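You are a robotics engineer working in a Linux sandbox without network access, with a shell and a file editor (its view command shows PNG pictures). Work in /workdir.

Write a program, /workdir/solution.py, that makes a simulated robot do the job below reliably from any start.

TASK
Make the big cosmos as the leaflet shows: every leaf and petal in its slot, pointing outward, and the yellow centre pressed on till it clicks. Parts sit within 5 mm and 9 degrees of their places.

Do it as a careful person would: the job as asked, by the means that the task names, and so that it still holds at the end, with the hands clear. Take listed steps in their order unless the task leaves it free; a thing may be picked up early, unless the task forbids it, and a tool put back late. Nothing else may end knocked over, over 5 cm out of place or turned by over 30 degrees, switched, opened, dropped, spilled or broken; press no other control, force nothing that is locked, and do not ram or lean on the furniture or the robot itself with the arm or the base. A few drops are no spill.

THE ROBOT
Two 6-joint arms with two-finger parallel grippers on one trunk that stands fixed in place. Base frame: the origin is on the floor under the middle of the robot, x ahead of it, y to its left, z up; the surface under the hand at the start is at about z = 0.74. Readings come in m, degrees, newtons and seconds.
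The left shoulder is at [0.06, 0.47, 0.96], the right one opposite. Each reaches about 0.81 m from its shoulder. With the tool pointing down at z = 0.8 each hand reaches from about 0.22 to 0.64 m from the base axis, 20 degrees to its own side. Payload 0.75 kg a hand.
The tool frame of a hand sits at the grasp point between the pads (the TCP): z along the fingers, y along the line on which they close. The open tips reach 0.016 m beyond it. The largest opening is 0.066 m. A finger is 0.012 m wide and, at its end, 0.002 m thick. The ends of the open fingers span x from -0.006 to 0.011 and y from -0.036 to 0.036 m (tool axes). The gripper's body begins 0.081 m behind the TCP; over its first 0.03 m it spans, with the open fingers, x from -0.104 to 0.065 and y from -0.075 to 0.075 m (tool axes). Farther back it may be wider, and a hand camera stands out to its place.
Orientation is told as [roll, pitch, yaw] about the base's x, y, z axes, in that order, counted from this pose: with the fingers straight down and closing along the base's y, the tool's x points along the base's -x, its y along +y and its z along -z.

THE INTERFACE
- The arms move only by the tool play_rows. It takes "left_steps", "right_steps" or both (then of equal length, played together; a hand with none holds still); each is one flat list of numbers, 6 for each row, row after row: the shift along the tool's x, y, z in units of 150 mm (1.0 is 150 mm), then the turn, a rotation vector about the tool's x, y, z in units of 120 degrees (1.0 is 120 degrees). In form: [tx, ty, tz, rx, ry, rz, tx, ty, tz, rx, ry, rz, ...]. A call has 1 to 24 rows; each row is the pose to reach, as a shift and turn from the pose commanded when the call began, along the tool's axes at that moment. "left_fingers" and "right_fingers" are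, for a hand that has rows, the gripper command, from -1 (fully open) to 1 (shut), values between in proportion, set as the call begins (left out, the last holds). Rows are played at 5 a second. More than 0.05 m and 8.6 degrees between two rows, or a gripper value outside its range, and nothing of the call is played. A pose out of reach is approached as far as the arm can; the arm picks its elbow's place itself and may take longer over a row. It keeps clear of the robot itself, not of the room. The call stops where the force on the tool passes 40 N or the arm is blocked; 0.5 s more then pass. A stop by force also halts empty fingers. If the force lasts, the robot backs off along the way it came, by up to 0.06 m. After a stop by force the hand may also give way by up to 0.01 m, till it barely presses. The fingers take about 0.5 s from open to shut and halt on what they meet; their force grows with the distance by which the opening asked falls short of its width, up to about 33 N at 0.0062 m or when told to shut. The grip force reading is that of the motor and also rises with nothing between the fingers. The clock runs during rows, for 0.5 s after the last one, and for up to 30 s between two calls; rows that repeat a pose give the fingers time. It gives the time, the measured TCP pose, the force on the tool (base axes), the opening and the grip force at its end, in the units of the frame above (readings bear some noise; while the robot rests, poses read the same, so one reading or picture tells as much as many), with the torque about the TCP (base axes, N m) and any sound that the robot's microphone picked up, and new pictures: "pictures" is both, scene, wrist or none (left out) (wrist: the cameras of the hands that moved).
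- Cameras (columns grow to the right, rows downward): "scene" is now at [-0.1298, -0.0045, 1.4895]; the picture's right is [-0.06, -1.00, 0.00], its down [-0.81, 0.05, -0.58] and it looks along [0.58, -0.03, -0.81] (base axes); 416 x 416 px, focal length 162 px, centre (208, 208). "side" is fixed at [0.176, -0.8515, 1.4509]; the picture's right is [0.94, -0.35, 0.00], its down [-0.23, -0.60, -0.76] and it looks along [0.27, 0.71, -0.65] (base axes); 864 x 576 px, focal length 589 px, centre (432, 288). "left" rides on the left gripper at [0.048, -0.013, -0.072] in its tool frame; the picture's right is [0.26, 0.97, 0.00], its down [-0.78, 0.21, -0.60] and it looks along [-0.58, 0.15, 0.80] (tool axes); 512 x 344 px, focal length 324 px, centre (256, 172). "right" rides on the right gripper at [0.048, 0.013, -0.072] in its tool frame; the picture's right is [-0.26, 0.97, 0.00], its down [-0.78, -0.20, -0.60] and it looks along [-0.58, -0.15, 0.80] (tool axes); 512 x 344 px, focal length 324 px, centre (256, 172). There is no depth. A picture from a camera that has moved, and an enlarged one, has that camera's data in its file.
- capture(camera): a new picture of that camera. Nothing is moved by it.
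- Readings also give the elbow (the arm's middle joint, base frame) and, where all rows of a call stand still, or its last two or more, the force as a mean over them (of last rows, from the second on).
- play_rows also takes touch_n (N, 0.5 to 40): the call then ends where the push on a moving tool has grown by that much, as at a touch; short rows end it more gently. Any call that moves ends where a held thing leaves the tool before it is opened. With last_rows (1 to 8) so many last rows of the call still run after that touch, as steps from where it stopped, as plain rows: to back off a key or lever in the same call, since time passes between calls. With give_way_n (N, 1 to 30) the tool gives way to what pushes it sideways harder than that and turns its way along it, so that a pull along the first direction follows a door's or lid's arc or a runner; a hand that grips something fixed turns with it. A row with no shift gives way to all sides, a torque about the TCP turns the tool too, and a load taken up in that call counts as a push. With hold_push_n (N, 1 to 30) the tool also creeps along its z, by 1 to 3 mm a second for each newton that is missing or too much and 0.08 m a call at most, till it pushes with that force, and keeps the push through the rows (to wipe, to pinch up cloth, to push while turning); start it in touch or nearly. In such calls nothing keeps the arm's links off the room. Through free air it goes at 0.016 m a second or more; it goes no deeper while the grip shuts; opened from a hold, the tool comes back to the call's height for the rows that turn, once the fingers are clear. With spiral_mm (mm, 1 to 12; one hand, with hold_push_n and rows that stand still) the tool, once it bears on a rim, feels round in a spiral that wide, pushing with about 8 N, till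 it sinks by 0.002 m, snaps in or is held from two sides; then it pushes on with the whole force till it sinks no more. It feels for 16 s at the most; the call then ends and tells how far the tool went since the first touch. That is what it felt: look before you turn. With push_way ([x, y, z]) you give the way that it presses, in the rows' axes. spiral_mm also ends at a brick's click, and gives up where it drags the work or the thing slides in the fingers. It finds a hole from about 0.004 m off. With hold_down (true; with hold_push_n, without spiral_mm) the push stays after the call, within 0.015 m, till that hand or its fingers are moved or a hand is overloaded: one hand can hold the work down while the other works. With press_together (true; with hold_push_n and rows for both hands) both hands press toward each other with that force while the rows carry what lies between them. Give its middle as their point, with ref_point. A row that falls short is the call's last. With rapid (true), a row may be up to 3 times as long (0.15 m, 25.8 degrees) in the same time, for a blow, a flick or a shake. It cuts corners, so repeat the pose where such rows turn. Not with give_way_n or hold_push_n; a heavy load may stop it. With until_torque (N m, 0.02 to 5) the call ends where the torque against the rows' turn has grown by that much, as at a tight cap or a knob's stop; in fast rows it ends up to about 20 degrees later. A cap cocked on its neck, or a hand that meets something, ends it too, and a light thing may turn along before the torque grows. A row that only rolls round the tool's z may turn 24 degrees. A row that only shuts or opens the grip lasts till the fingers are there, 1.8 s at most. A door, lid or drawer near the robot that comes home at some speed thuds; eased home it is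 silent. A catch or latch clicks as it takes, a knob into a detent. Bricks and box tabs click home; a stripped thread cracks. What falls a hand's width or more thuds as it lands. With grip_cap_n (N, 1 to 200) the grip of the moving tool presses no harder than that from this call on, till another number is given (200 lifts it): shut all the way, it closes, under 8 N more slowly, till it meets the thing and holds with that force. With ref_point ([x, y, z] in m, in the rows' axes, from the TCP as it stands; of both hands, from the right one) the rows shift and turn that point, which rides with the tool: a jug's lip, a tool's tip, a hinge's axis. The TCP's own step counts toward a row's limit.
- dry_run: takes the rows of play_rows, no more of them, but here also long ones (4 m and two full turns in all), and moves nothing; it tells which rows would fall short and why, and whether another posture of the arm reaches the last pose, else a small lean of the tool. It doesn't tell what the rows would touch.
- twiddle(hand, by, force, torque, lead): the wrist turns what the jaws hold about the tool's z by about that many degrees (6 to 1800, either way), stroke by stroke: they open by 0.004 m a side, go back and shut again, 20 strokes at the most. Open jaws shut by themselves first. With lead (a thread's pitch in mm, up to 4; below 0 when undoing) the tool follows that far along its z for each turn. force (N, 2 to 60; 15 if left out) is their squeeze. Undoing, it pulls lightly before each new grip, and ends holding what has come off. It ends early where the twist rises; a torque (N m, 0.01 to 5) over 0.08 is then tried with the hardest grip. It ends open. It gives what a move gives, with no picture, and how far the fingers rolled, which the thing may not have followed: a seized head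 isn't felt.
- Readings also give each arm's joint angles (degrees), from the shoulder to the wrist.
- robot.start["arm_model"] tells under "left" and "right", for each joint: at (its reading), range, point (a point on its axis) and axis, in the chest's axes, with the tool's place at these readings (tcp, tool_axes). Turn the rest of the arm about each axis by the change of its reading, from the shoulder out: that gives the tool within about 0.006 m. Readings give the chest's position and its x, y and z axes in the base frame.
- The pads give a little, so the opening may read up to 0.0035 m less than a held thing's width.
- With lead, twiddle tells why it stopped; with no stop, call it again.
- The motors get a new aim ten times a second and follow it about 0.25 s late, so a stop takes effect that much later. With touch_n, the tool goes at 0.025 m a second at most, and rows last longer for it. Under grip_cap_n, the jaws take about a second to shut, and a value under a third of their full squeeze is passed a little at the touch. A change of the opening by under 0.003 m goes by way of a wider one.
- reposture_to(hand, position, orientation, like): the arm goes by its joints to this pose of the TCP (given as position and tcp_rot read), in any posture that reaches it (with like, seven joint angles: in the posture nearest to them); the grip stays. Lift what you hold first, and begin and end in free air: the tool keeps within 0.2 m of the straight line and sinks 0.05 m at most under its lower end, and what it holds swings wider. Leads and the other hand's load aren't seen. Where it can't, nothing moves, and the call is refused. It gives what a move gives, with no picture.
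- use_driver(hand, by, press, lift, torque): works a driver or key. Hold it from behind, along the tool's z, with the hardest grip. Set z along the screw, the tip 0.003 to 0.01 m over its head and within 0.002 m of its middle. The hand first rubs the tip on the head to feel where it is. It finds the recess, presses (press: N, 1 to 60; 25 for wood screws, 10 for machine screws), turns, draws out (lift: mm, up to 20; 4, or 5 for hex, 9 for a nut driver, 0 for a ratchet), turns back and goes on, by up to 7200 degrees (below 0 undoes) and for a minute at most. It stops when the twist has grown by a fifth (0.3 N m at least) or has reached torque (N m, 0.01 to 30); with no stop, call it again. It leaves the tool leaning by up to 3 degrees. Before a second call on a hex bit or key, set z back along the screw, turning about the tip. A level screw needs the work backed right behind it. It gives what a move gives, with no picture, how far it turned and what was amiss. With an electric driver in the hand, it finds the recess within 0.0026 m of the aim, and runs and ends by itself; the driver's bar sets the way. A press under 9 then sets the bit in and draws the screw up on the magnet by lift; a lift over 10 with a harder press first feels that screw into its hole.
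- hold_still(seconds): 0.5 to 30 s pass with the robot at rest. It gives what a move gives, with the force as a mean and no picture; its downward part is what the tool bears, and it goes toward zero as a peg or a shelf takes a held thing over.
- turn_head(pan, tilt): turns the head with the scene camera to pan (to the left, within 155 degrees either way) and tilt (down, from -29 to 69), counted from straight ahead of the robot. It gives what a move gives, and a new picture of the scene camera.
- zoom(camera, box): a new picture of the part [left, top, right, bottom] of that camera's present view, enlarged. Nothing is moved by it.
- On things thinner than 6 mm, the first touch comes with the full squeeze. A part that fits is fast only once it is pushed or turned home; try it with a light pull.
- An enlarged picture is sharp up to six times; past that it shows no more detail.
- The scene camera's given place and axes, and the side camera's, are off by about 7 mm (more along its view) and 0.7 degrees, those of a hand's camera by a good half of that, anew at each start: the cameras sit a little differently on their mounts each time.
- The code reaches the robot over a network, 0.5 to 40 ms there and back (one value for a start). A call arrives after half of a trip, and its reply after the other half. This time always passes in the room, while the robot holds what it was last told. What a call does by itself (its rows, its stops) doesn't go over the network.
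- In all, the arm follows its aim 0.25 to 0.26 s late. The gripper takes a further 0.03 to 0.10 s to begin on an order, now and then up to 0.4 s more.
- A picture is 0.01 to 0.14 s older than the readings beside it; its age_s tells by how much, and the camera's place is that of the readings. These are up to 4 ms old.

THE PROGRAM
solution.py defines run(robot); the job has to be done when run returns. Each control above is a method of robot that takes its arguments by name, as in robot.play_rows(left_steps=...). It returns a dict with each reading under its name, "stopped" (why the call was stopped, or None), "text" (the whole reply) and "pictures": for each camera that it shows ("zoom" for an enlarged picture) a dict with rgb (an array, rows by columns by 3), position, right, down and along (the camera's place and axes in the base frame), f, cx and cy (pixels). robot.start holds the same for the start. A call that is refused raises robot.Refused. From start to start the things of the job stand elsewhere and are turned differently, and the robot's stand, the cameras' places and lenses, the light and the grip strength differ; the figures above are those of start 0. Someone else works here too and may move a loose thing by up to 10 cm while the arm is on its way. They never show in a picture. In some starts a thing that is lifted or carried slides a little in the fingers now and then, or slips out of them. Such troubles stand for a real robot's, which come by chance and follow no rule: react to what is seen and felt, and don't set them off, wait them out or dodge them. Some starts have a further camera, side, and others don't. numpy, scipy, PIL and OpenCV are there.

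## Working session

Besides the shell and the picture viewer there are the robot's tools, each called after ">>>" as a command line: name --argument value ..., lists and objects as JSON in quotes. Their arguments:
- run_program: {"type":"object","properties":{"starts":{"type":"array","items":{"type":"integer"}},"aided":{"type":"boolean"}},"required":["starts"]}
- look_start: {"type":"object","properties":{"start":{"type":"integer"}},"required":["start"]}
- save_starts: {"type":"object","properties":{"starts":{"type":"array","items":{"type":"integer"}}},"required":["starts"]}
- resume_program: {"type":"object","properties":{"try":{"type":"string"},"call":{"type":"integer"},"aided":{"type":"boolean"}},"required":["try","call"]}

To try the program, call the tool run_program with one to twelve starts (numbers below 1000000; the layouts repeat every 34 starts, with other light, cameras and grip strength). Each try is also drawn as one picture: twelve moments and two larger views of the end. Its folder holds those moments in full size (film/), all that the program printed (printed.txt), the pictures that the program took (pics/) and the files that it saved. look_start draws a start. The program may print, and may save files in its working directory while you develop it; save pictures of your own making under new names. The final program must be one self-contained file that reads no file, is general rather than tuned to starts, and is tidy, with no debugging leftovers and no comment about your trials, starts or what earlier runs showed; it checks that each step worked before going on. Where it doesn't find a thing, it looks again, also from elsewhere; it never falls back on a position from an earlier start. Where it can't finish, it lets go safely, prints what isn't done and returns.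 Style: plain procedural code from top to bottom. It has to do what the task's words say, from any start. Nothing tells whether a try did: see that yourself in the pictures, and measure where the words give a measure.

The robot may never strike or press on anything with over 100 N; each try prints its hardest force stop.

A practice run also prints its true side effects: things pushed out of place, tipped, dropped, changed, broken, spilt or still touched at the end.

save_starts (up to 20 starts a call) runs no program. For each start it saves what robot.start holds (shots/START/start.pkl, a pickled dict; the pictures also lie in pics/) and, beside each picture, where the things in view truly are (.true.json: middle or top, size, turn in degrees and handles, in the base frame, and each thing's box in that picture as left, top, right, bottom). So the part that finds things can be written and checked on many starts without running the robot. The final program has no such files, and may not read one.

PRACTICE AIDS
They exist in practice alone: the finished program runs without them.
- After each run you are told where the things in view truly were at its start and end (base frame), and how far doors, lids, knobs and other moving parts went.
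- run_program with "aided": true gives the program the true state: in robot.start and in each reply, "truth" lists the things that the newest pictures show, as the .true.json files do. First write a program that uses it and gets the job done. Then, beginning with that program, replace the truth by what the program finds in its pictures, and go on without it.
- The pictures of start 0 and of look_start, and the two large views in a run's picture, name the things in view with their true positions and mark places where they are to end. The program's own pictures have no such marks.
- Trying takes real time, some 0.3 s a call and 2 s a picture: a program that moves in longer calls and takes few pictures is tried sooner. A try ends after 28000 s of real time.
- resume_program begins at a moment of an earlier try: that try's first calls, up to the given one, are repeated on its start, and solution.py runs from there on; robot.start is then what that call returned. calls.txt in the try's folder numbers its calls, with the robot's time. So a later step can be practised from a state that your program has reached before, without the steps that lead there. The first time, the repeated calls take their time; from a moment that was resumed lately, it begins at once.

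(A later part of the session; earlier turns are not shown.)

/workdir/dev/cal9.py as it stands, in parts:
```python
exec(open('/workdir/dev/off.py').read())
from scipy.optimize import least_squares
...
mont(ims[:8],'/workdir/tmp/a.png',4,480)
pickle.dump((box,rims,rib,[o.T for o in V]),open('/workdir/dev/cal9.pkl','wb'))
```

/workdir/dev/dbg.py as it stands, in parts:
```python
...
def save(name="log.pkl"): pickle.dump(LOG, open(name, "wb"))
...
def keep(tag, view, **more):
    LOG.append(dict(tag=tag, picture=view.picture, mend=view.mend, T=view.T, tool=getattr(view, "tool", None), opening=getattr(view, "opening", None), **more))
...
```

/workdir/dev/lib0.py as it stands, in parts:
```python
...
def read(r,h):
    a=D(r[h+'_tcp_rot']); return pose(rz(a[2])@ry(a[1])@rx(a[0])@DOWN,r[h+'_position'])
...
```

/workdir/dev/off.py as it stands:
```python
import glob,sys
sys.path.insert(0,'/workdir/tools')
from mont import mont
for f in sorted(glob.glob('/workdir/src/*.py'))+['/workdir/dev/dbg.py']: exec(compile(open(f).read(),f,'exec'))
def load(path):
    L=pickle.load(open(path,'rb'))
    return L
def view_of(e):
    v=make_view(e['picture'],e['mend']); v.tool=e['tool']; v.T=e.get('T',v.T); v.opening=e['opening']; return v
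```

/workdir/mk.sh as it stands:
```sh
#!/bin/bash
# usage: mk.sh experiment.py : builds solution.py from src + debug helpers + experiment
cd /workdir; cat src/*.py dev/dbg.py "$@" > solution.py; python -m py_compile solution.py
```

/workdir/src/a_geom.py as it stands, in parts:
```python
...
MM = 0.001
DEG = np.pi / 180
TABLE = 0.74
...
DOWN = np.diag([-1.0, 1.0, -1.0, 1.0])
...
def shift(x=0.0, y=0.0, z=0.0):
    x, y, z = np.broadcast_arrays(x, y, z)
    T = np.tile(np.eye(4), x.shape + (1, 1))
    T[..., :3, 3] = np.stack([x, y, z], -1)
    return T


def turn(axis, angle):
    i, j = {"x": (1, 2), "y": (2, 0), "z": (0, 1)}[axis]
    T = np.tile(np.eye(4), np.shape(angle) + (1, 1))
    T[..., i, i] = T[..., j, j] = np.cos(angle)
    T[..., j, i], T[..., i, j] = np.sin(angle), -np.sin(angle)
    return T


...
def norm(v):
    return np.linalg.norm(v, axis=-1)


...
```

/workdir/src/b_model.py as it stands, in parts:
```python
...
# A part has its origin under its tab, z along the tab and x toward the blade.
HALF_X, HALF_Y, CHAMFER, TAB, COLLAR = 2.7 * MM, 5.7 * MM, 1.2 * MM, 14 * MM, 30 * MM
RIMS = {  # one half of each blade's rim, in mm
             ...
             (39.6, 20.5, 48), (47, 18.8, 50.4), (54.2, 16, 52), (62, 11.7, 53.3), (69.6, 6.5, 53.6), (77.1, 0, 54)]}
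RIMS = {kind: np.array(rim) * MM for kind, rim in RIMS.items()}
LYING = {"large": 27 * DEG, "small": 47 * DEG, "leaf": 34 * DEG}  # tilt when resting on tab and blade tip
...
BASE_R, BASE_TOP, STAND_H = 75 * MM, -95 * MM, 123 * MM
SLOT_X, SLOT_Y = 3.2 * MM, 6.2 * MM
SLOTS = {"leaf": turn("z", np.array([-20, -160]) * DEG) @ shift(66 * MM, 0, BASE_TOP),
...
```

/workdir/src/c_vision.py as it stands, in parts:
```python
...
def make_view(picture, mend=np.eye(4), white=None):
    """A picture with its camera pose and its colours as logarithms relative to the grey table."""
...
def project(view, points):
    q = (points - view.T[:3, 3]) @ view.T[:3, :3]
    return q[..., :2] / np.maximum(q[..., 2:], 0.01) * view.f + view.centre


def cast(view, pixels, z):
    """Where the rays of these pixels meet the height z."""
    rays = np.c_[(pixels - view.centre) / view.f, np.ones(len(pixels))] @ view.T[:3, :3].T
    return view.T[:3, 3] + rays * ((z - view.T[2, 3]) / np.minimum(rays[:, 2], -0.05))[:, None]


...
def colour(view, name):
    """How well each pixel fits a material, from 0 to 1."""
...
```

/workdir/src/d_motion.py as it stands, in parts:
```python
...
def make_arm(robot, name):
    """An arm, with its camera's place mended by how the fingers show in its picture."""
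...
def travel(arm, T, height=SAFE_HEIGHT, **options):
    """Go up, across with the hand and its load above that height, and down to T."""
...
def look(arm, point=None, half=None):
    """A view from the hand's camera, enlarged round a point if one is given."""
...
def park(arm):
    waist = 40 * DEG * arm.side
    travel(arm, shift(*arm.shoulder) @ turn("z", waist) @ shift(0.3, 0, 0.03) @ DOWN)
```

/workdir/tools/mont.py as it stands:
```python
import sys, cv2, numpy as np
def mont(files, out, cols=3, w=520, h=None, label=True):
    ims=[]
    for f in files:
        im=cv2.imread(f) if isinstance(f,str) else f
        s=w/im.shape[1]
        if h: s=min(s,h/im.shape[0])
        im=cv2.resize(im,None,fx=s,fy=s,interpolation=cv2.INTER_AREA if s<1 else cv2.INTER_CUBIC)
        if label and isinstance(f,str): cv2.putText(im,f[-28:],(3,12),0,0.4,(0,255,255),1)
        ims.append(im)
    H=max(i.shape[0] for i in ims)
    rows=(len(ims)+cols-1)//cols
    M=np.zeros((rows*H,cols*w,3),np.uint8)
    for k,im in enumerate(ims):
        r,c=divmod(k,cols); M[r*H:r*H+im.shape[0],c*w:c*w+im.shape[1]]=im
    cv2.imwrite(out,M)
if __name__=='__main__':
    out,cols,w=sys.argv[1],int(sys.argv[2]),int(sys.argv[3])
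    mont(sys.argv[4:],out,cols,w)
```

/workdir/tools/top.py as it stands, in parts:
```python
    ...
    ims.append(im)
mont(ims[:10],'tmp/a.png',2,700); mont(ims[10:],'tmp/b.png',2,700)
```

View /workdir/tmp/a.png

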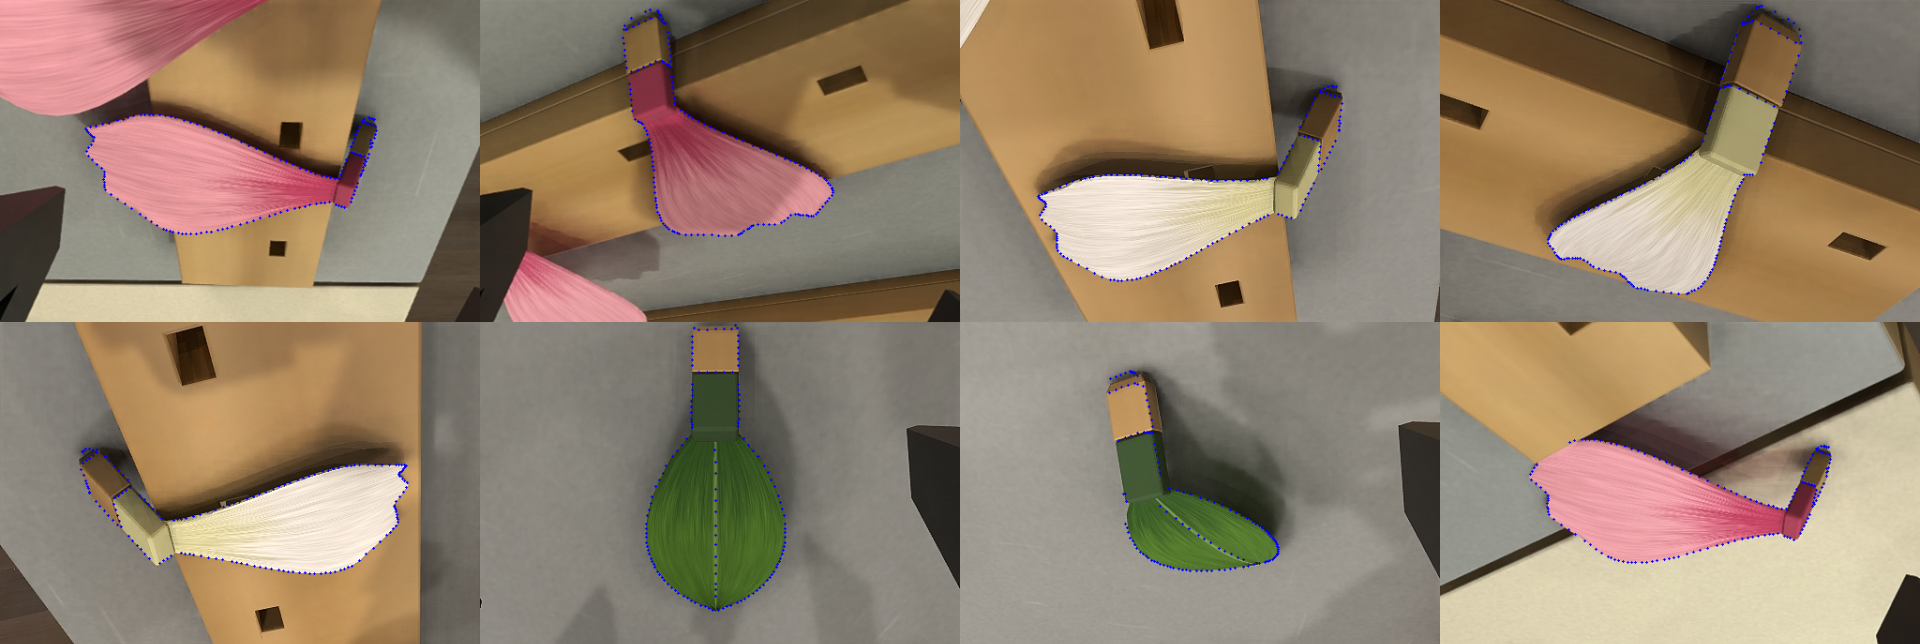

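```bash
cd /workdir; python - <<'E'
import pickle,numpy as np,textwrap
box,rims,rib,TT=pickle.load(open('dev/cal9.pkl','rb'))
s=open('src/b_model.py').read()
a=s.index("HALF_X, HALF_Y"); b=s.index("RIMS = {kind: np.array")
t="HALF_X, HALF_Y, CHAMFER, TAB, COLLAR = 2.9 * MM, 5.9 * MM, 3 * MM, 16 * MM, 29.9 * MM\nRIMS = {  # one half of each blade's rim, in mm\n"
for k,r in rims.items():
    r=((r-[0,0,17])*.995+[0,0,16]).round(1)+0.
    items=[("(%g,~%g,~%g)"%tuple(abs(p))) for p in r]
    head='    "%s": ['%k
    t+=textwrap.fill(", ".join(items)+("],"if k!='leaf' else "]}"),118,initial_indent=head,subsequent_indent=' '*len(head)).replace('~',' ')+"\n"
s=s[:a]+t+s[b:]
s=s.replace("SLOT_X, SLOT_Y = 3.2 * MM, 6.2 * MM","SLOT_X, SLOT_Y = 3.3 * MM, 6.3 * MM")
open('src/b_model.py','w').write(s); print(t)
E
cat > dev/e9.py <<'E'


def scene_view(robot):
    """The whole work area from the head, stitched from four enlarged pictures."""
    lens = make_view(robot.turn_head(pan=0, tilt=50)["pictures"]["scene"])
    left, bottom = project(lens, np.array([0.23, 0.72, TABLE]))
    side = int(np.ceil((lens.centre[0] - left) / 2))
    left, bottom = int(lens.centre[0]) - 2 * side, int(bottom)
    tiles = [robot.zoom(camera="scene", box=[left + k * side, bottom - side, left + (k + 1) * side, bottom])
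             ["pictures"]["zoom"] for k in range(4)]
    print([(t["rgb"].shape, round(t["f"], 1), round(t["cx"], 1), round(t["cy"], 1)) for t in tiles[::3]], side)
    return make_view({**tiles[0], "rgb": np.hstack([tile["rgb"] for tile in tiles])})


def run(robot):
    try:
        arms = [make_arm(robot, n) for n in ("left", "right")]
        for a in arms: park(a)
        v = scene_view(robot); keep("scene", v)
        m = ndimage.uniform_filter(colour(v, "centre"), 21) - 2 * ndimage.uniform_filter(colour(v, "centre"), 61)
        c = cast(v, np.array([np.unravel_index(m.argmax(), m.shape)[::-1]]), .752)[0]
        a = min(arms, key=lambda a: norm(c - a.shoulder)); d = c - a.shoulder
        if norm(d[:2]) < .56 and c[1] < -.25:
            for yaw, lean in ((0, 0), (0, 30), (70, 30), (-70, 30)):
                T = shift(*c) @ turn("z", np.arctan2(d[1], d[0]) + yaw * DEG) @ turn("y", -lean * DEG) @ DOWN @ shift(.01, 0, -.1)
                travel(a, T, height=.94 if lean == 0 else .85, opening=.066); keep("centre", look(a, c, .04), c=c)
    finally: save()
E
./mk.sh dev/act0.py dev/e9.py
```

```text
HALF_X, HALF_Y, CHAMFER, TAB, COLLAR = 2.9 * MM, 5.9 * MM, 3 * MM, 16 * MM, 29.9 * MM
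RIMS = {  # one half of each blade's rim, in mm
    "large": [(3.1, 6.4, 28.3), (9.1, 8.4, 30.3), (16.2, 12.1, 32.6), (24.5, 17.4, 35.5), (34.8, 24.1, 38.9),
              (42.2, 28.5, 41.3), (50.2, 31.8, 43.6), (56.8, 32.4, 45.2), (62.5, 31.1, 46.1), (71.5, 24.3, 46.3),
              (82.6, 17, 46.5), (83.1, 12.7, 45), (82.6, 8.5, 43.4), (87.8, 0, 44.6)],
    "small": [(3.6, 6.5, 29.7), (6.6, 7.4, 32.3), (12.2, 10.2, 36.9), (16.3, 12.6, 40.1), (20.9, 15.4, 43.6),
              (25, 17.6, 46.6), (29.3, 19.3, 49.4), (33.6, 19.8, 51.9), (37.3, 18.9, 53.6), (45.1, 13.3, 55.1),
              (48.5, 10.7, 55.5), (48.8, 8, 54.4), (48.5, 5.3, 53.5), (51.6, 0, 54.2)],
    "leaf": [(2.2, 6.4, 30.8), (8.5, 12.2, 34.4), (16.9, 16.9, 38.7), (25.8, 19.7, 42.9), (32.9, 20.4, 45.7),
             (39.2, 20, 47.9), (45.4, 18.6, 49.7), (52.3, 16, 51.2), (60.8, 11.7, 52.3), (69, 6.2, 52.5),
             (76.7, 0, 52.5)]}
```

>>> run_program --starts '[0,1,2,5,6,7,9,11,13,15,16,18]'

```text
start 0: the program ran to its end; ended at 31 s after 17 calls; force stops 0; side effects: none; picture: runs/013_start0/film.png
truly, at the start (base frame, m): flower stand middle [0.524, 0.013, 0.816], turned -68.0 degrees; large petal middle [0.315, 0.1, 0.742], turned 3.0 degrees; large petal middle [0.337, 0.349, 0.749], turned -4.0 degrees; large petal middle [0.355, 0.258, 0.767], turned -4.0 degrees; large petal middle [0.35, 0.188, 0.767], turned -4.0 degrees; large petal middle [0.544, 0.373, 0.767], turned -11.0 degrees; large petal middle [0.531, 0.305, 0.767], turned -11.0 degrees; large petal middle [0.519, 0.236, 0.767], turned -11.0 degrees; large petal middle [0.506, 0.167, 0.767], turned -11.0 degrees; small petal middle [0.364, -0.033, 0.742], turned -122.0 degrees; small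 petal middle [0.606, -0.144, 0.742], turned -1.0 degrees; small petal middle [0.317, -0.189, 0.752], turned -5.0 degrees; small petal middle [0.34, -0.291, 0.772], turned 0.0 degrees; small petal middle [0.445, -0.173, 0.742], turned 81.0 degrees; crepe leaf middle [0.453, -0.274, 0.77], turned -1.0 degrees; crepe leaf middle [0.375, -0.478, 0.742], turned -61.0 degrees
truly, at the end (base frame, m): flower stand middle [0.524, 0.013, 0.816], turned -68.0 degrees; large petal middle [0.315, 0.1, 0.742], turned 3.0 degrees; large petal middle [0.337, 0.349, 0.749], turned -4.0 degrees; large petal middle [0.355, 0.258, 0.767], turned -4.0 degrees; large petal middle [0.35, 0.188, 0.767], turned -4.0 degrees; large petal middle [0.544, 0.373, 0.767], turned -11.0 degrees; large petal middle [0.531, 0.305, 0.767], turned -11.0 degrees; large petal middle [0.519, 0.236, 0.767], turned -11.0 degrees; large petal middle [0.506, 0.167, 0.767], turned -11.0 degrees; small petal middle [0.364, -0.033, 0.742], turned -122.0 degrees; small petal middle [0.606, -0.144, 0.742], turned -1.0 degrees; small petal middle [0.317, -0.189, 0.752], turned -5.0 degrees; small petal middle [0.34, -0.291, 0.772], turned 0.0 degrees; small petal middle [0.445, -0.173, 0.742], turned 81.0 degrees; crepe leaf middle [0.453, -0.274, 0.77], turned -1.0 degrees; crepe leaf middle [0.375, -0.478, 0.742], turned -61.0 degrees
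[((416, 416, 3), 922.2, 832.0, 176.7), ((416, 416, 3), 922.2, -416.0, 176.7)] 73

start 1: the program ran to its end; ended at 9 s after 7 calls; force stops 0; side effects: none; picture: runs/013_start1/film.png
truly, at the start (base frame, m): flower stand middle [0.445, 0.056, 0.816], turned 81.0 degrees; large petal middle [0.34, 0.436, 0.767], turned -1.0 degrees; large petal middle [0.338, 0.366, 0.767], turned -1.0 degrees; large petal middle [0.337, 0.296, 0.767], turned -1.0 degrees; large petal middle [0.335, 0.226, 0.767], turned -1.0 degrees; large petal middle [0.565, 0.51, 0.742], turned 93.0 degrees; large petal middle [0.525, 0.399, 0.742], turned -149.0 degrees; large petal middle [0.478, 0.294, 0.767], turned -1.0 degrees; large petal middle [0.483, 0.2, 0.752], turned -175.0 degrees; small petal middle [0.311, 0.135, 0.742], turned -13.0 degrees; small petal middle [0.34, -0.115, 0.752], turned 155.0 degrees; small petal middle [0.316, 0.046, 0.742], turned -56.0 degrees; small petal middle [0.608, -0.173, 0.742], turned 88.0 degrees; small petal middle [0.34, -0.373, 0.742], turned 51.0 degrees; crepe leaf middle [0.58, 0.01, 0.742], turned -94.0 degrees; crepe leaf middle [0.507, -0.411, 0.742], turned -123.0 degrees
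truly, at the end (base frame, m): flower stand middle [0.445, 0.056, 0.816], turned 81.0 degrees; large petal middle [0.34, 0.436, 0.767], turned -1.0 degrees; large petal middle [0.338, 0.366, 0.767], turned -1.0 degrees; large petal middle [0.337, 0.296, 0.767], turned -1.0 degrees; large petal middle [0.335, 0.226, 0.767], turned -1.0 degrees; large petal middle [0.565, 0.51, 0.742], turned 93.0 degrees; large petal middle [0.525, 0.399, 0.742], turned -149.0 degrees; large petal middle [0.478, 0.294, 0.767], turned -1.0 degrees; large petal middle [0.483, 0.2, 0.752], turned -175.0 degrees; small petal middle [0.311, 0.135, 0.742], turned -13.0 degrees; small petal middle [0.34, -0.115, 0.752], turned 155.0 degrees; small petal middle [0.316, 0.046, 0.742], turned -56.0 degrees; small petal middle [0.608, -0.173, 0.742], turned 88.0 degrees; small petal middle [0.34, -0.373, 0.742], turned 51.0 degrees; crepe leaf middle [0.58, 0.01, 0.742], turned -94.0 degrees; crepe leaf middle [0.507, -0.411, 0.742], turned -123.0 degrees
[((416, 416, 3), 923.0, 832.0, 172.5), ((416, 416, 3), 923.0, -416.0, 172.5)] 82

start 2: the program ran to its end; ended at 32 s after 16 calls; force stops 0; side effects: none; picture: runs/013_start2/film.png
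truly, at the start (base frame, m): flower stand middle [0.55, 0.044, 0.816], turned -150.0 degrees; large petal middle [0.354, 0.487, 0.752], turned -51.0 degrees; large petal middle [0.393, 0.356, 0.767], turned -2.0 degrees; large petal middle [0.39, 0.286, 0.767], turned -2.0 degrees; large petal middle [0.388, 0.216, 0.767], turned -2.0 degrees; large petal middle [0.492, 0.448, 0.742], turned 166.0 degrees; large petal middle [0.624, 0.376, 0.767], turned 0.0 degrees; large petal middle [0.624, 0.306, 0.767], turned 0.0 degrees; large petal middle [0.625, 0.236, 0.767], turned 0.0 degrees; small petal middle [0.348, 0.048, 0.742], turned -50.0 degrees; small petal middle [0.353, -0.179, 0.752], turned -48.0 degrees; small petal middle [0.486, -0.124, 0.742], turned -47.0 degrees; small petal middle [0.596, -0.386, 0.742], turned -5.0 degrees; small petal middle [0.395, -0.365, 0.752], turned 114.0 degrees; crepe leaf middle [0.526, -0.282, 0.752], turned 149.0 degrees; crepe leaf middle [0.631, -0.111, 0.742], turned 36.0 degrees
truly, at the end (base frame, m): flower stand middle [0.55, 0.044, 0.816], turned -150.0 degrees; large petal middle [0.354, 0.487, 0.752], turned -51.0 degrees; large petal middle [0.393, 0.356, 0.767], turned -2.0 degrees; large petal middle [0.39, 0.286, 0.767], turned -2.0 degrees; large petal middle [0.388, 0.216, 0.767], turned -2.0 degrees; large petal middle [0.492, 0.448, 0.742], turned 166.0 degrees; large petal middle [0.624, 0.376, 0.767], turned 0.0 degrees; large petal middle [0.624, 0.306, 0.767], turned 0.0 degrees; large petal middle [0.625, 0.236, 0.767], turned 0.0 degrees; small petal middle [0.348, 0.048, 0.742], turned -50.0 degrees; small petal middle [0.353, -0.179, 0.752], turned -48.0 degrees; small petal middle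 [0.486, -0.124, 0.742], turned -47.0 degrees; small petal middle [0.596, -0.386, 0.742], turned -5.0 degrees; small petal middle [0.395, -0.365, 0.752], turned 114.0 degrees; crepe leaf middle [0.526, -0.282, 0.752], turned 149.0 degrees; crepe leaf middle [0.631, -0.111, 0.742], turned 36.0 degrees
[((416, 416, 3), 927.0, 832.0, 172.3), ((416, 416, 3), 927.0, -416.0, 172.3)] 70

start 5: the program ran to its end; ended at 32 s after 16 calls; force stops 0; side effects: none; picture: runs/013_start5/film.png
truly, at the start (base frame, m): flower stand middle [0.575, 0.113, 0.816], turned -24.0 degrees; large petal middle [0.377, 0.581, 0.752], turned -111.0 degrees; large petal middle [0.399, 0.45, 0.767], turned 1.0 degrees; large petal middle [0.347, 0.347, 0.752], turned 1.0 degrees; large petal middle [0.379, 0.239, 0.752], turned 106.0 degrees; large petal middle [0.663, 0.532, 0.742], turned 131.0 degrees; large petal middle [0.534, 0.47, 0.767], turned 0.0 degrees; large petal middle [0.534, 0.4, 0.767], turned 0.0 degrees; large petal middle [0.598, 0.284, 0.742], turned 2.0 degrees; small petal middle [0.35, 0.034, 0.745], turned 31.0 degrees; small petal middle [0.405, 0.133, 0.742], turned 1.0 degrees; small petal middle [0.392, -0.1, 0.772], turned 0.0 degrees; small petal middle [0.343, -0.289, 0.742], turned 176.0 degrees; small petal middle [0.69, -0.093, 0.742], turned -14.0 degrees; crepe leaf middle [0.46, -0.036, 0.742], turned -175.0 degrees; crepe leaf middle [0.514, -0.185, 0.77], turned 0.0 degrees
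truly, at the end (base frame, m): flower stand middle [0.575, 0.113, 0.816], turned -24.0 degrees; large petal middle [0.377, 0.581, 0.752], turned -111.0 degrees; large petal middle [0.399, 0.45, 0.767], turned 1.0 degrees; large petal middle [0.347, 0.347, 0.752], turned 1.0 degrees; large petal middle [0.379, 0.239, 0.752], turned 106.0 degrees; large petal middle [0.663, 0.532, 0.742], turned 131.0 degrees; large petal middle [0.534, 0.47, 0.767], turned 0.0 degrees; large petal middle [0.534, 0.4, 0.767], turned 0.0 degrees; large petal middle [0.598, 0.284, 0.742], turned 2.0 degrees; small petal middle [0.35, 0.034, 0.745], turned 31.0 degrees; small petal middle [0.405, 0.133, 0.742], turned 1.0 degrees; small petal middle [0.392, -0.1, 0.772], turned 0.0 degrees; small petal middle [0.343, -0.289, 0.742], turned 176.0 degrees; small petal middle [0.69, -0.093, 0.742], turned -14.0 degrees; crepe leaf middle [0.46, -0.036, 0.742], turned -175.0 degrees; crepe leaf middle [0.514, -0.185, 0.77], turned 0.0 degrees
[((416, 416, 3), 923.9, 832.0, 176.8), ((416, 416, 3), 923.9, -416.0, 176.8)] 80

start 6: the program ran to its end; ended at 9 s after 7 calls; force stops 0; side effects: none; picture: runs/013_start6/film.png
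truly, at the start (base frame, m): flower stand middle [0.501, 0.092, 0.816], turned 144.0 degrees; large petal middle [0.335, 0.459, 0.752], turned -153.0 degrees; large petal middle [0.315, 0.141, 0.742], turned 154.0 degrees; large petal middle [0.344, 0.359, 0.767], turned 4.0 degrees; large petal middle [0.348, 0.289, 0.767], turned 4.0 degrees; large petal middle [0.551, 0.528, 0.752], turned -140.0 degrees; large petal middle [0.549, 0.399, 0.767], turned 8.0 degrees; large petal middle [0.559, 0.33, 0.767], turned 8.0 degrees; large petal middle [0.569, 0.26, 0.767], turned 8.0 degrees; small petal middle [0.326, -0.061, 0.772], turned 9.0 degrees; small petal middle [0.303, 0.04, 0.742], turned 168.0 degrees; small petal middle [0.347, -0.144, 0.752], turned 172.0 degrees; small petal middle [0.409, -0.353, 0.742], turned 99.0 degrees; small petal middle [0.559, -0.193, 0.742], turned -129.0 degrees; crepe leaf middle [0.677, -0.123, 0.742], turned -83.0 degrees; crepe leaf middle [0.312, -0.402, 0.742], turned -132.0 degrees
truly, at the end (base frame, m): flower stand middle [0.501, 0.092, 0.816], turned 144.0 degrees; large petal middle [0.335, 0.459, 0.752], turned -153.0 degrees; large petal middle [0.315, 0.141, 0.742], turned 154.0 degrees; large petal middle [0.344, 0.359, 0.767], turned 4.0 degrees; large petal middle [0.348, 0.289, 0.767], turned 4.0 degrees; large petal middle [0.551, 0.528, 0.752], turned -140.0 degrees; large petal middle [0.549, 0.399, 0.767], turned 8.0 degrees; large petal middle [0.559, 0.33, 0.767], turned 8.0 degrees; large petal middle [0.569, 0.26, 0.767], turned 8.0 degrees; small petal middle [0.326, -0.061, 0.772], turned 9.0 degrees; small petal middle [0.303, 0.04, 0.742], turned 168.0 degrees; small petal middle [0.347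, -0.144, 0.752], turned 172.0 degrees; small petal middle [0.409, -0.353, 0.742], turned 99.0 degrees; small petal middle [0.559, -0.193, 0.742], turned -129.0 degrees; crepe leaf middle [0.677, -0.123, 0.742], turned -83.0 degrees; crepe leaf middle [0.312, -0.402, 0.742], turned -132.0 degrees
[((416, 416, 3), 925.3, 832.0, 175.2), ((416, 416, 3), 925.3, -416.0, 175.2)] 76

start 7: the program ran to its end; ended at 10 s after 7 calls; force stops 0; side effects: none; picture: runs/013_start7/film.png
truly, at the start (base frame, m): flower stand middle [0.569, -0.1, 0.816], turned 3.0 degrees; large petal middle [0.354, 0.43, 0.745], turned -155.0 degrees; large petal middle [0.404, 0.32, 0.767], turned 0.0 degrees; large petal middle [0.404, 0.25, 0.767], turned 0.0 degrees; large petal middle [0.404, 0.18, 0.767], turned 0.0 degrees; large petal middle [0.61, 0.45, 0.742], turned 77.0 degrees; large petal middle [0.534, 0.32, 0.767], turned 0.0 degrees; large petal middle [0.435, 0.07, 0.742], turned -77.0 degrees; large petal middle [0.552, 0.186, 0.752], turned 157.0 degrees; small petal middle [0.306, -0.337, 0.742], turned 100.0 degrees; small petal middle [0.343, -0.242, 0.752], turned -13.0 degrees; small petal middle [0.407, -0.078, 0.742], turned 176.0 degrees; small petal middle [0.392, -0.3, 0.772], turned 0.0 degrees; small petal middle [0.365, -0.467, 0.742], turned -149.0 degrees; crepe leaf middle [0.625, -0.257, 0.742], turned 110.0 degrees; crepe leaf middle [0.471, -0.377, 0.752], turned 89.0 degrees
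truly, at the end (base frame, m): flower stand middle [0.569, -0.1, 0.816], turned 3.0 degrees; large petal middle [0.354, 0.43, 0.745], turned -155.0 degrees; large petal middle [0.404, 0.32, 0.767], turned 0.0 degrees; large petal middle [0.404, 0.25, 0.767], turned 0.0 degrees; large petal middle [0.404, 0.18, 0.767], turned 0.0 degrees; large petal middle [0.61, 0.45, 0.742], turned 77.0 degrees; large petal middle [0.534, 0.32, 0.767], turned 0.0 degrees; large petal middle [0.435, 0.07, 0.742], turned -77.0 degrees; large petal middle [0.552, 0.186, 0.752], turned 157.0 degrees; small petal middle [0.306, -0.337, 0.742], turned 100.0 degrees; small petal middle [0.343, -0.242, 0.752], turned -13.0 degrees; small petal middle [0.407, -0.078, 0.742], turned 176.0 degrees; small petal middle [0.392, -0.3, 0.772], turned 0.0 degrees; small petal middle [0.365, -0.467, 0.742], turned -149.0 degrees; crepe leaf middle [0.625, -0.257, 0.742], turned 110.0 degrees; crepe leaf middle [0.471, -0.377, 0.752], turned 89.0 degrees
[((416, 416, 3), 921.3, 832.0, 174.3), ((416, 416, 3), 921.3, -416.0, 174.3)] 74

start 9: the program ran to its end; ended at 31 s after 16 calls; force stops 0; side effects: none; picture: runs/013_start9/film.png
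truly, at the start (base frame, m): flower stand middle [0.463, 0.0, 0.816], turned -90.0 degrees; large petal middle [0.335, 0.398, 0.767], turned 1.0 degrees; large petal middle [0.321, 0.073, 0.742], turned -73.0 degrees; large petal middle [0.338, 0.258, 0.767], turned 1.0 degrees; large petal middle [0.339, 0.188, 0.767], turned 1.0 degrees; large petal middle [0.539, 0.455, 0.742], turned -104.0 degrees; large petal middle [0.548, 0.285, 0.742], turned -101.0 degrees; large petal middle [0.456, 0.145, 0.745], turned -171.0 degrees; large petal middle [0.303, -0.057, 0.742], turned -57.0 degrees; small petal middle [0.627, -0.072, 0.742], turned 89.0 degrees; small petal middle [0.489, -0.468, 0.742], turned -151.0 degrees; small petal middle [0.339, -0.272, 0.772], turned -13.0 degrees; small petal middle [0.357, -0.178, 0.752], turned 162.0 degrees; small petal middle [0.317, -0.369, 0.772], turned -13.0 degrees; crepe leaf middle [0.565, -0.237, 0.742], turned -120.0 degrees; crepe leaf middle [0.33, -0.459, 0.742], turned 7.0 degrees
truly, at the end (base frame, m): flower stand middle [0.463, 0.0, 0.816], turned -90.0 degrees; large petal middle [0.335, 0.398, 0.767], turned 1.0 degrees; large petal middle [0.321, 0.073, 0.742], turned -73.0 degrees; large petal middle [0.338, 0.258, 0.767], turned 1.0 degrees; large petal middle [0.339, 0.188, 0.767], turned 1.0 degrees; large petal middle [0.539, 0.455, 0.742], turned -104.0 degrees; large petal middle [0.548, 0.285, 0.742], turned -101.0 degrees; large petal middle [0.456, 0.145, 0.745], turned -171.0 degrees; large petal middle [0.303, -0.057, 0.742], turned -57.0 degrees; small petal middle [0.627, -0.072, 0.742], turned 89.0 degrees; small petal middle [0.489, -0.468, 0.742], turned -151.0 degrees; small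 petal middle [0.339, -0.272, 0.772], turned -13.0 degrees; small petal middle [0.357, -0.178, 0.752], turned 162.0 degrees; small petal middle [0.317, -0.369, 0.772], turned -13.0 degrees; crepe leaf middle [0.565, -0.237, 0.742], turned -120.0 degrees; crepe leaf middle [0.33, -0.459, 0.742], turned 7.0 degrees
[((416, 416, 3), 926.0, 832.0, 173.3), ((416, 416, 3), 926.0, -416.0, 173.3)] 96

start 11: the program ran to its end; ended at 32 s after 16 calls; force stops 0; side effects: none; picture: runs/013_start11/film.png
truly, at the start (base frame, m): flower stand middle [0.558, -0.142, 0.816], turned -99.0 degrees; large petal middle [0.389, 0.212, 0.767], turned 3.0 degrees; large petal middle [0.392, 0.142, 0.767], turned 3.0 degrees; large petal middle [0.396, 0.072, 0.767], turned 3.0 degrees; large petal middle [0.35, -0.217, 0.742], turned 166.0 degrees; large petal middle [0.636, 0.138, 0.742], turned -87.0 degrees; large petal middle [0.595, 0.263, 0.742], turned 100.0 degrees; large petal middle [0.527, 0.128, 0.767], turned 1.0 degrees; large petal middle [0.528, 0.058, 0.767], turned 1.0 degrees; small petal middle [0.317, -0.32, 0.742], turned -109.0 degrees; small petal middle [0.37, -0.088, 0.742], turned 119.0 degrees; small petal middle [0.463, -0.285, 0.742], turned 65.0 degrees; small petal middle [0.697, -0.283, 0.742], turned 41.0 degrees; small petal middle [0.489, -0.629, 0.742], turned 168.0 degrees; crepe leaf middle [0.543, -0.45, 0.77], turned 15.0 degrees; crepe leaf middle [0.589, -0.27, 0.742], turned -5.0 degrees
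truly, at the end (base frame, m): flower stand middle [0.558, -0.142, 0.816], turned -99.0 degrees; large petal middle [0.389, 0.212, 0.767], turned 3.0 degrees; large petal middle [0.392, 0.142, 0.767], turned 3.0 degrees; large petal middle [0.396, 0.072, 0.767], turned 3.0 degrees; large petal middle [0.35, -0.217, 0.742], turned 166.0 degrees; large petal middle [0.636, 0.138, 0.742], turned -87.0 degrees; large petal middle [0.595, 0.263, 0.742], turned 100.0 degrees; large petal middle [0.527, 0.128, 0.767], turned 1.0 degrees; large petal middle [0.528, 0.058, 0.767], turned 1.0 degrees; small petal middle [0.317, -0.32, 0.742], turned -109.0 degrees; small petal middle [0.37, -0.088, 0.742], turned 119.0 degrees; small petal middle [0.463, -0.285, 0.742], turned 65.0 degrees; small petal middle [0.697, -0.283, 0.742], turned 41.0 degrees; small petal middle [0.489, -0.629, 0.742], turned 168.0 degrees; crepe leaf middle [0.543, -0.45, 0.77], turned 15.0 degrees; crepe leaf middle [0.589, -0.27, 0.742], turned -5.0 degrees
[((416, 416, 3), 926.6, 832.0, 171.5), ((416, 416, 3), 926.6, -416.0, 171.5)] 97

start 13: the program ran to its end; ended at 10 s after 7 calls; force stops 0; side effects: none; picture: runs/013_start13/film.png
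truly, at the start (base frame, m): flower stand middle [0.525, -0.088, 0.816], turned 169.0 degrees; large petal middle [0.369, -0.064, 0.742], turned -87.0 degrees; large petal middle [0.339, 0.232, 0.752], turned 86.0 degrees; large petal middle [0.345, 0.377, 0.745], turned 23.0 degrees; large petal middle [0.41, 0.134, 0.767], turned 1.0 degrees; large petal middle [0.544, 0.364, 0.767], turned 1.0 degrees; large petal middle [0.545, 0.294, 0.767], turned 1.0 degrees; large petal middle [0.546, 0.224, 0.767], turned 1.0 degrees; large petal middle [0.531, 0.093, 0.742], turned -148.0 degrees; small petal middle [0.319, -0.336, 0.742], turned -114.0 degrees; small petal middle [0.392, -0.25, 0.772], turned 0.0 degrees; small petal middle [0.583, -0.221, 0.742], turned -165.0 degrees; small petal middle [0.401, -0.373, 0.752], turned -126.0 degrees; small petal middle [0.345, -0.493, 0.742], turned -88.0 degrees; crepe leaf middle [0.517, -0.481, 0.742], turned 9.0 degrees; crepe leaf middle [0.718, -0.269, 0.742], turned 137.0 degrees
truly, at the end (base frame, m): flower stand middle [0.525, -0.088, 0.816], turned 169.0 degrees; large petal middle [0.369, -0.064, 0.742], turned -87.0 degrees; large petal middle [0.339, 0.232, 0.752], turned 86.0 degrees; large petal middle [0.345, 0.377, 0.745], turned 23.0 degrees; large petal middle [0.41, 0.134, 0.767], turned 1.0 degrees; large petal middle [0.544, 0.364, 0.767], turned 1.0 degrees; large petal middle [0.545, 0.294, 0.767], turned 1.0 degrees; large petal middle [0.546, 0.224, 0.767], turned 1.0 degrees; large petal middle [0.531, 0.093, 0.742], turned -148.0 degrees; small petal middle [0.319, -0.336, 0.742], turned -114.0 degrees; small petal middle [0.392, -0.25, 0.772], turned 0.0 degrees; small petal middle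 [0.583, -0.221, 0.742], turned -165.0 degrees; small petal middle [0.401, -0.373, 0.752], turned -126.0 degrees; small petal middle [0.345, -0.493, 0.742], turned -88.0 degrees; crepe leaf middle [0.517, -0.481, 0.742], turned 9.0 degrees; crepe leaf middle [0.718, -0.269, 0.742], turned 137.0 degrees
[((416, 416, 3), 927.6, 832.0, 174.6), ((416, 416, 3), 927.6, -416.0, 174.6)] 81

start 15: the program ran to its end; ended at 10 s after 7 calls; force stops 0; side effects: none; picture: runs/013_start15/film.png
truly, at the start (base frame, m): flower stand middle [0.613, -0.051, 0.816], turned -111.0 degrees; large petal middle [0.457, 0.357, 0.767], turned 1.0 degrees; large petal middle [0.458, 0.287, 0.767], turned 1.0 degrees; large petal middle [0.459, 0.217, 0.767], turned 1.0 degrees; large petal middle [0.46, 0.147, 0.767], turned 1.0 degrees; large petal middle [0.67, 0.383, 0.742], turned -55.0 degrees; large petal middle [0.732, 0.257, 0.742], turned -86.0 degrees; large petal middle [0.444, 0.001, 0.742], turned -119.0 degrees; large petal middle [0.598, 0.142, 0.767], turned 0.0 degrees; small petal middle [0.461, -0.412, 0.744], turned 86.0 degrees; small petal middle [0.671, -0.53, 0.742], turned -70.0 degrees; small petal middle [0.457, -0.096, 0.742], turned 106.0 degrees; small petal middle [0.414, -0.329, 0.752], turned 14.0 degrees; small petal middle [0.519, -0.541, 0.742], turned -64.0 degrees; crepe leaf middle [0.647, -0.202, 0.742], turned 82.0 degrees; crepe leaf middle [0.596, -0.383, 0.744], turned 98.0 degrees
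truly, at the end (base frame, m): flower stand middle [0.613, -0.051, 0.816], turned -111.0 degrees; large petal middle [0.457, 0.357, 0.767], turned 1.0 degrees; large petal middle [0.458, 0.287, 0.767], turned 1.0 degrees; large petal middle [0.459, 0.217, 0.767], turned 1.0 degrees; large petal middle [0.46, 0.147, 0.767], turned 1.0 degrees; large petal middle [0.67, 0.383, 0.742], turned -55.0 degrees; large petal middle [0.732, 0.257, 0.742], turned -86.0 degrees; large petal middle [0.444, 0.001, 0.742], turned -119.0 degrees; large petal middle [0.598, 0.142, 0.767], turned 0.0 degrees; small petal middle [0.461, -0.412, 0.744], turned 86.0 degrees; small petal middle [0.671, -0.53, 0.742], turned -70.0 degrees; small petal middle [0.457, -0.096, 0.742], turned 106.0 degrees; small petal middle [0.414, -0.329, 0.752], turned 14.0 degrees; small petal middle [0.519, -0.541, 0.742], turned -64.0 degrees; crepe leaf middle [0.647, -0.202, 0.742], turned 82.0 degrees; crepe leaf middle [0.596, -0.383, 0.744], turned 98.0 degrees
[((416, 416, 3), 925.4, 832.0, 173.3), ((416, 416, 3), 925.4, -416.0, 173.3)] 96

start 16: the program ran to its end; ended at 10 s after 7 calls; force stops 0; side effects: none; picture: runs/013_start16/film.png
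truly, at the start (base frame, m): flower stand middle [0.612, -0.052, 0.816], turned 170.0 degrees; large petal middle [0.45, 0.401, 0.767], turned 0.0 degrees; large petal middle [0.45, 0.331, 0.767], turned 0.0 degrees; large petal middle [0.45, 0.261, 0.767], turned 0.0 degrees; large petal middle [0.45, 0.191, 0.767], turned 0.0 degrees; large petal middle [0.584, 0.39, 0.767], turned 0.0 degrees; large petal middle [0.584, 0.32, 0.767], turned 0.0 degrees; large petal middle [0.584, 0.25, 0.767], turned 0.0 degrees; large petal middle [0.641, 0.135, 0.742], turned 134.0 degrees; small petal middle [0.447, 0.011, 0.742], turned 64.0 degrees; small petal middle [0.402, -0.481, 0.742], turned -91.0 degrees; small petal middle [0.455, 0.09, 0.743], turned -109.0 degrees; small petal middle [0.704, -0.33, 0.742], turned 159.0 degrees; small petal middle [0.442, -0.342, 0.772], turned -1.0 degrees; crepe leaf middle [0.537, -0.217, 0.752], turned -60.0 degrees; crepe leaf middle [0.471, -0.491, 0.742], turned -117.0 degrees
truly, at the end (base frame, m): flower stand middle [0.612, -0.052, 0.816], turned 170.0 degrees; large petal middle [0.45, 0.401, 0.767], turned 0.0 degrees; large petal middle [0.45, 0.331, 0.767], turned 0.0 degrees; large petal middle [0.45, 0.261, 0.767], turned 0.0 degrees; large petal middle [0.45, 0.191, 0.767], turned 0.0 degrees; large petal middle [0.584, 0.39, 0.767], turned 0.0 degrees; large petal middle [0.584, 0.32, 0.767], turned 0.0 degrees; large petal middle [0.584, 0.25, 0.767], turned 0.0 degrees; large petal middle [0.641, 0.135, 0.742], turned 134.0 degrees; small petal middle [0.447, 0.011, 0.742], turned 64.0 degrees; small petal middle [0.402, -0.481, 0.742], turned -91.0 degrees; small petal middle [0.455, 0.09, 0.743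], turned -109.0 degrees; small petal middle [0.704, -0.33, 0.742], turned 159.0 degrees; small petal middle [0.442, -0.342, 0.772], turned -1.0 degrees; crepe leaf middle [0.537, -0.217, 0.752], turned -60.0 degrees; crepe leaf middle [0.471, -0.491, 0.742], turned -117.0 degrees
[((416, 416, 3), 932.6, 832.0, 169.7), ((416, 416, 3), 932.6, -416.0, 169.7)] 76

start 18: the program ran to its end; ended at 9 s after 7 calls; force stops 0; side effects: none; picture: runs/013_start18/film.png
truly, at the start (base frame, m): flower stand middle [0.572, 0.191, 0.816], turned -4.0 degrees; large petal middle [0.363, 0.516, 0.752], turned 47.0 degrees; large petal middle [0.386, 0.203, 0.742], turned 166.0 degrees; large petal middle [0.408, 0.097, 0.742], turned -165.0 degrees; large petal middle [0.346, 0.32, 0.75], turned -57.0 degrees; large petal middle [0.615, 0.593, 0.742], turned -132.0 degrees; large petal middle [0.512, 0.488, 0.767], turned -6.0 degrees; large petal middle [0.505, 0.419, 0.767], turned -6.0 degrees; large petal middle [0.498, 0.349, 0.767], turned -6.0 degrees; small petal middle [0.38, -0.003, 0.772], turned 5.0 degrees; small petal middle [0.462, -0.013, 0.742], turned 105.0 degrees; small petal middle [0.388, -0.103, 0.772], turned 5.0 degrees; small petal middle [0.516, -0.33, 0.742], turned -107.0 degrees; small petal middle [0.439, -0.35, 0.742], turned -70.0 degrees; crepe leaf middle [0.589, -0.16, 0.742], turned -154.0 degrees; crepe leaf middle [0.546, 0.035, 0.742], turned -133.0 degrees
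truly, at the end (base frame, m): flower stand middle [0.572, 0.191, 0.816], turned -4.0 degrees; large petal middle [0.363, 0.516, 0.752], turned 47.0 degrees; large petal middle [0.386, 0.203, 0.742], turned 166.0 degrees; large petal middle [0.408, 0.097, 0.742], turned -165.0 degrees; large petal middle [0.346, 0.32, 0.75], turned -57.0 degrees; large petal middle [0.615, 0.593, 0.742], turned -132.0 degrees; large petal middle [0.512, 0.488, 0.767], turned -6.0 degrees; large petal middle [0.505, 0.419, 0.767], turned -6.0 degrees; large petal middle [0.498, 0.349, 0.767], turned -6.0 degrees; small petal middle [0.38, -0.003, 0.772], turned 5.0 degrees; small petal middle [0.462, -0.013, 0.742], turned 105.0 degrees; small petal middle [0.388, -0.103, 0.772], turned 5.0 degrees; small petal middle [0.516, -0.33, 0.742], turned -107.0 degrees; small petal middle [0.439, -0.35, 0.742], turned -70.0 degrees; crepe leaf middle [0.589, -0.16, 0.742], turned -154.0 degrees; crepe leaf middle [0.546, 0.035, 0.742], turned -133.0 degrees
[((416, 416, 3), 931.3, 832.0, 173.7), ((416, 416, 3), 931.3, -416.0, 173.7)] 91
```

```bash
cd /workdir; python - <<'E'
exec(open('/workdir/dev/off.py').read())
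ims=[];cs=[]
for s in (0,1,2,5,6,7,9,11,13,15,16,18):
    L=load(f'runs/013_start{s}/log.pkl'); ims.append(L[0]['picture']['rgb'][...,::-1].copy()); cv2.putText(ims[-1],str(s),(5,40),0,1.4,(0,255,255),3)
    cs+=[e['picture']['rgb'][...,::-1] for e in L[1:]]
cv2.imwrite('tmp/a.png',cv2.resize(np.vstack([np.hstack(ims[i:i+2]) for i in range(0,12,2)]),None,fx=.55,fy=.55,interpolation=cv2.INTER_AREA))
mont(cs[:8],'tmp/b.png',4,330)
E
```

```text
(no output)
```

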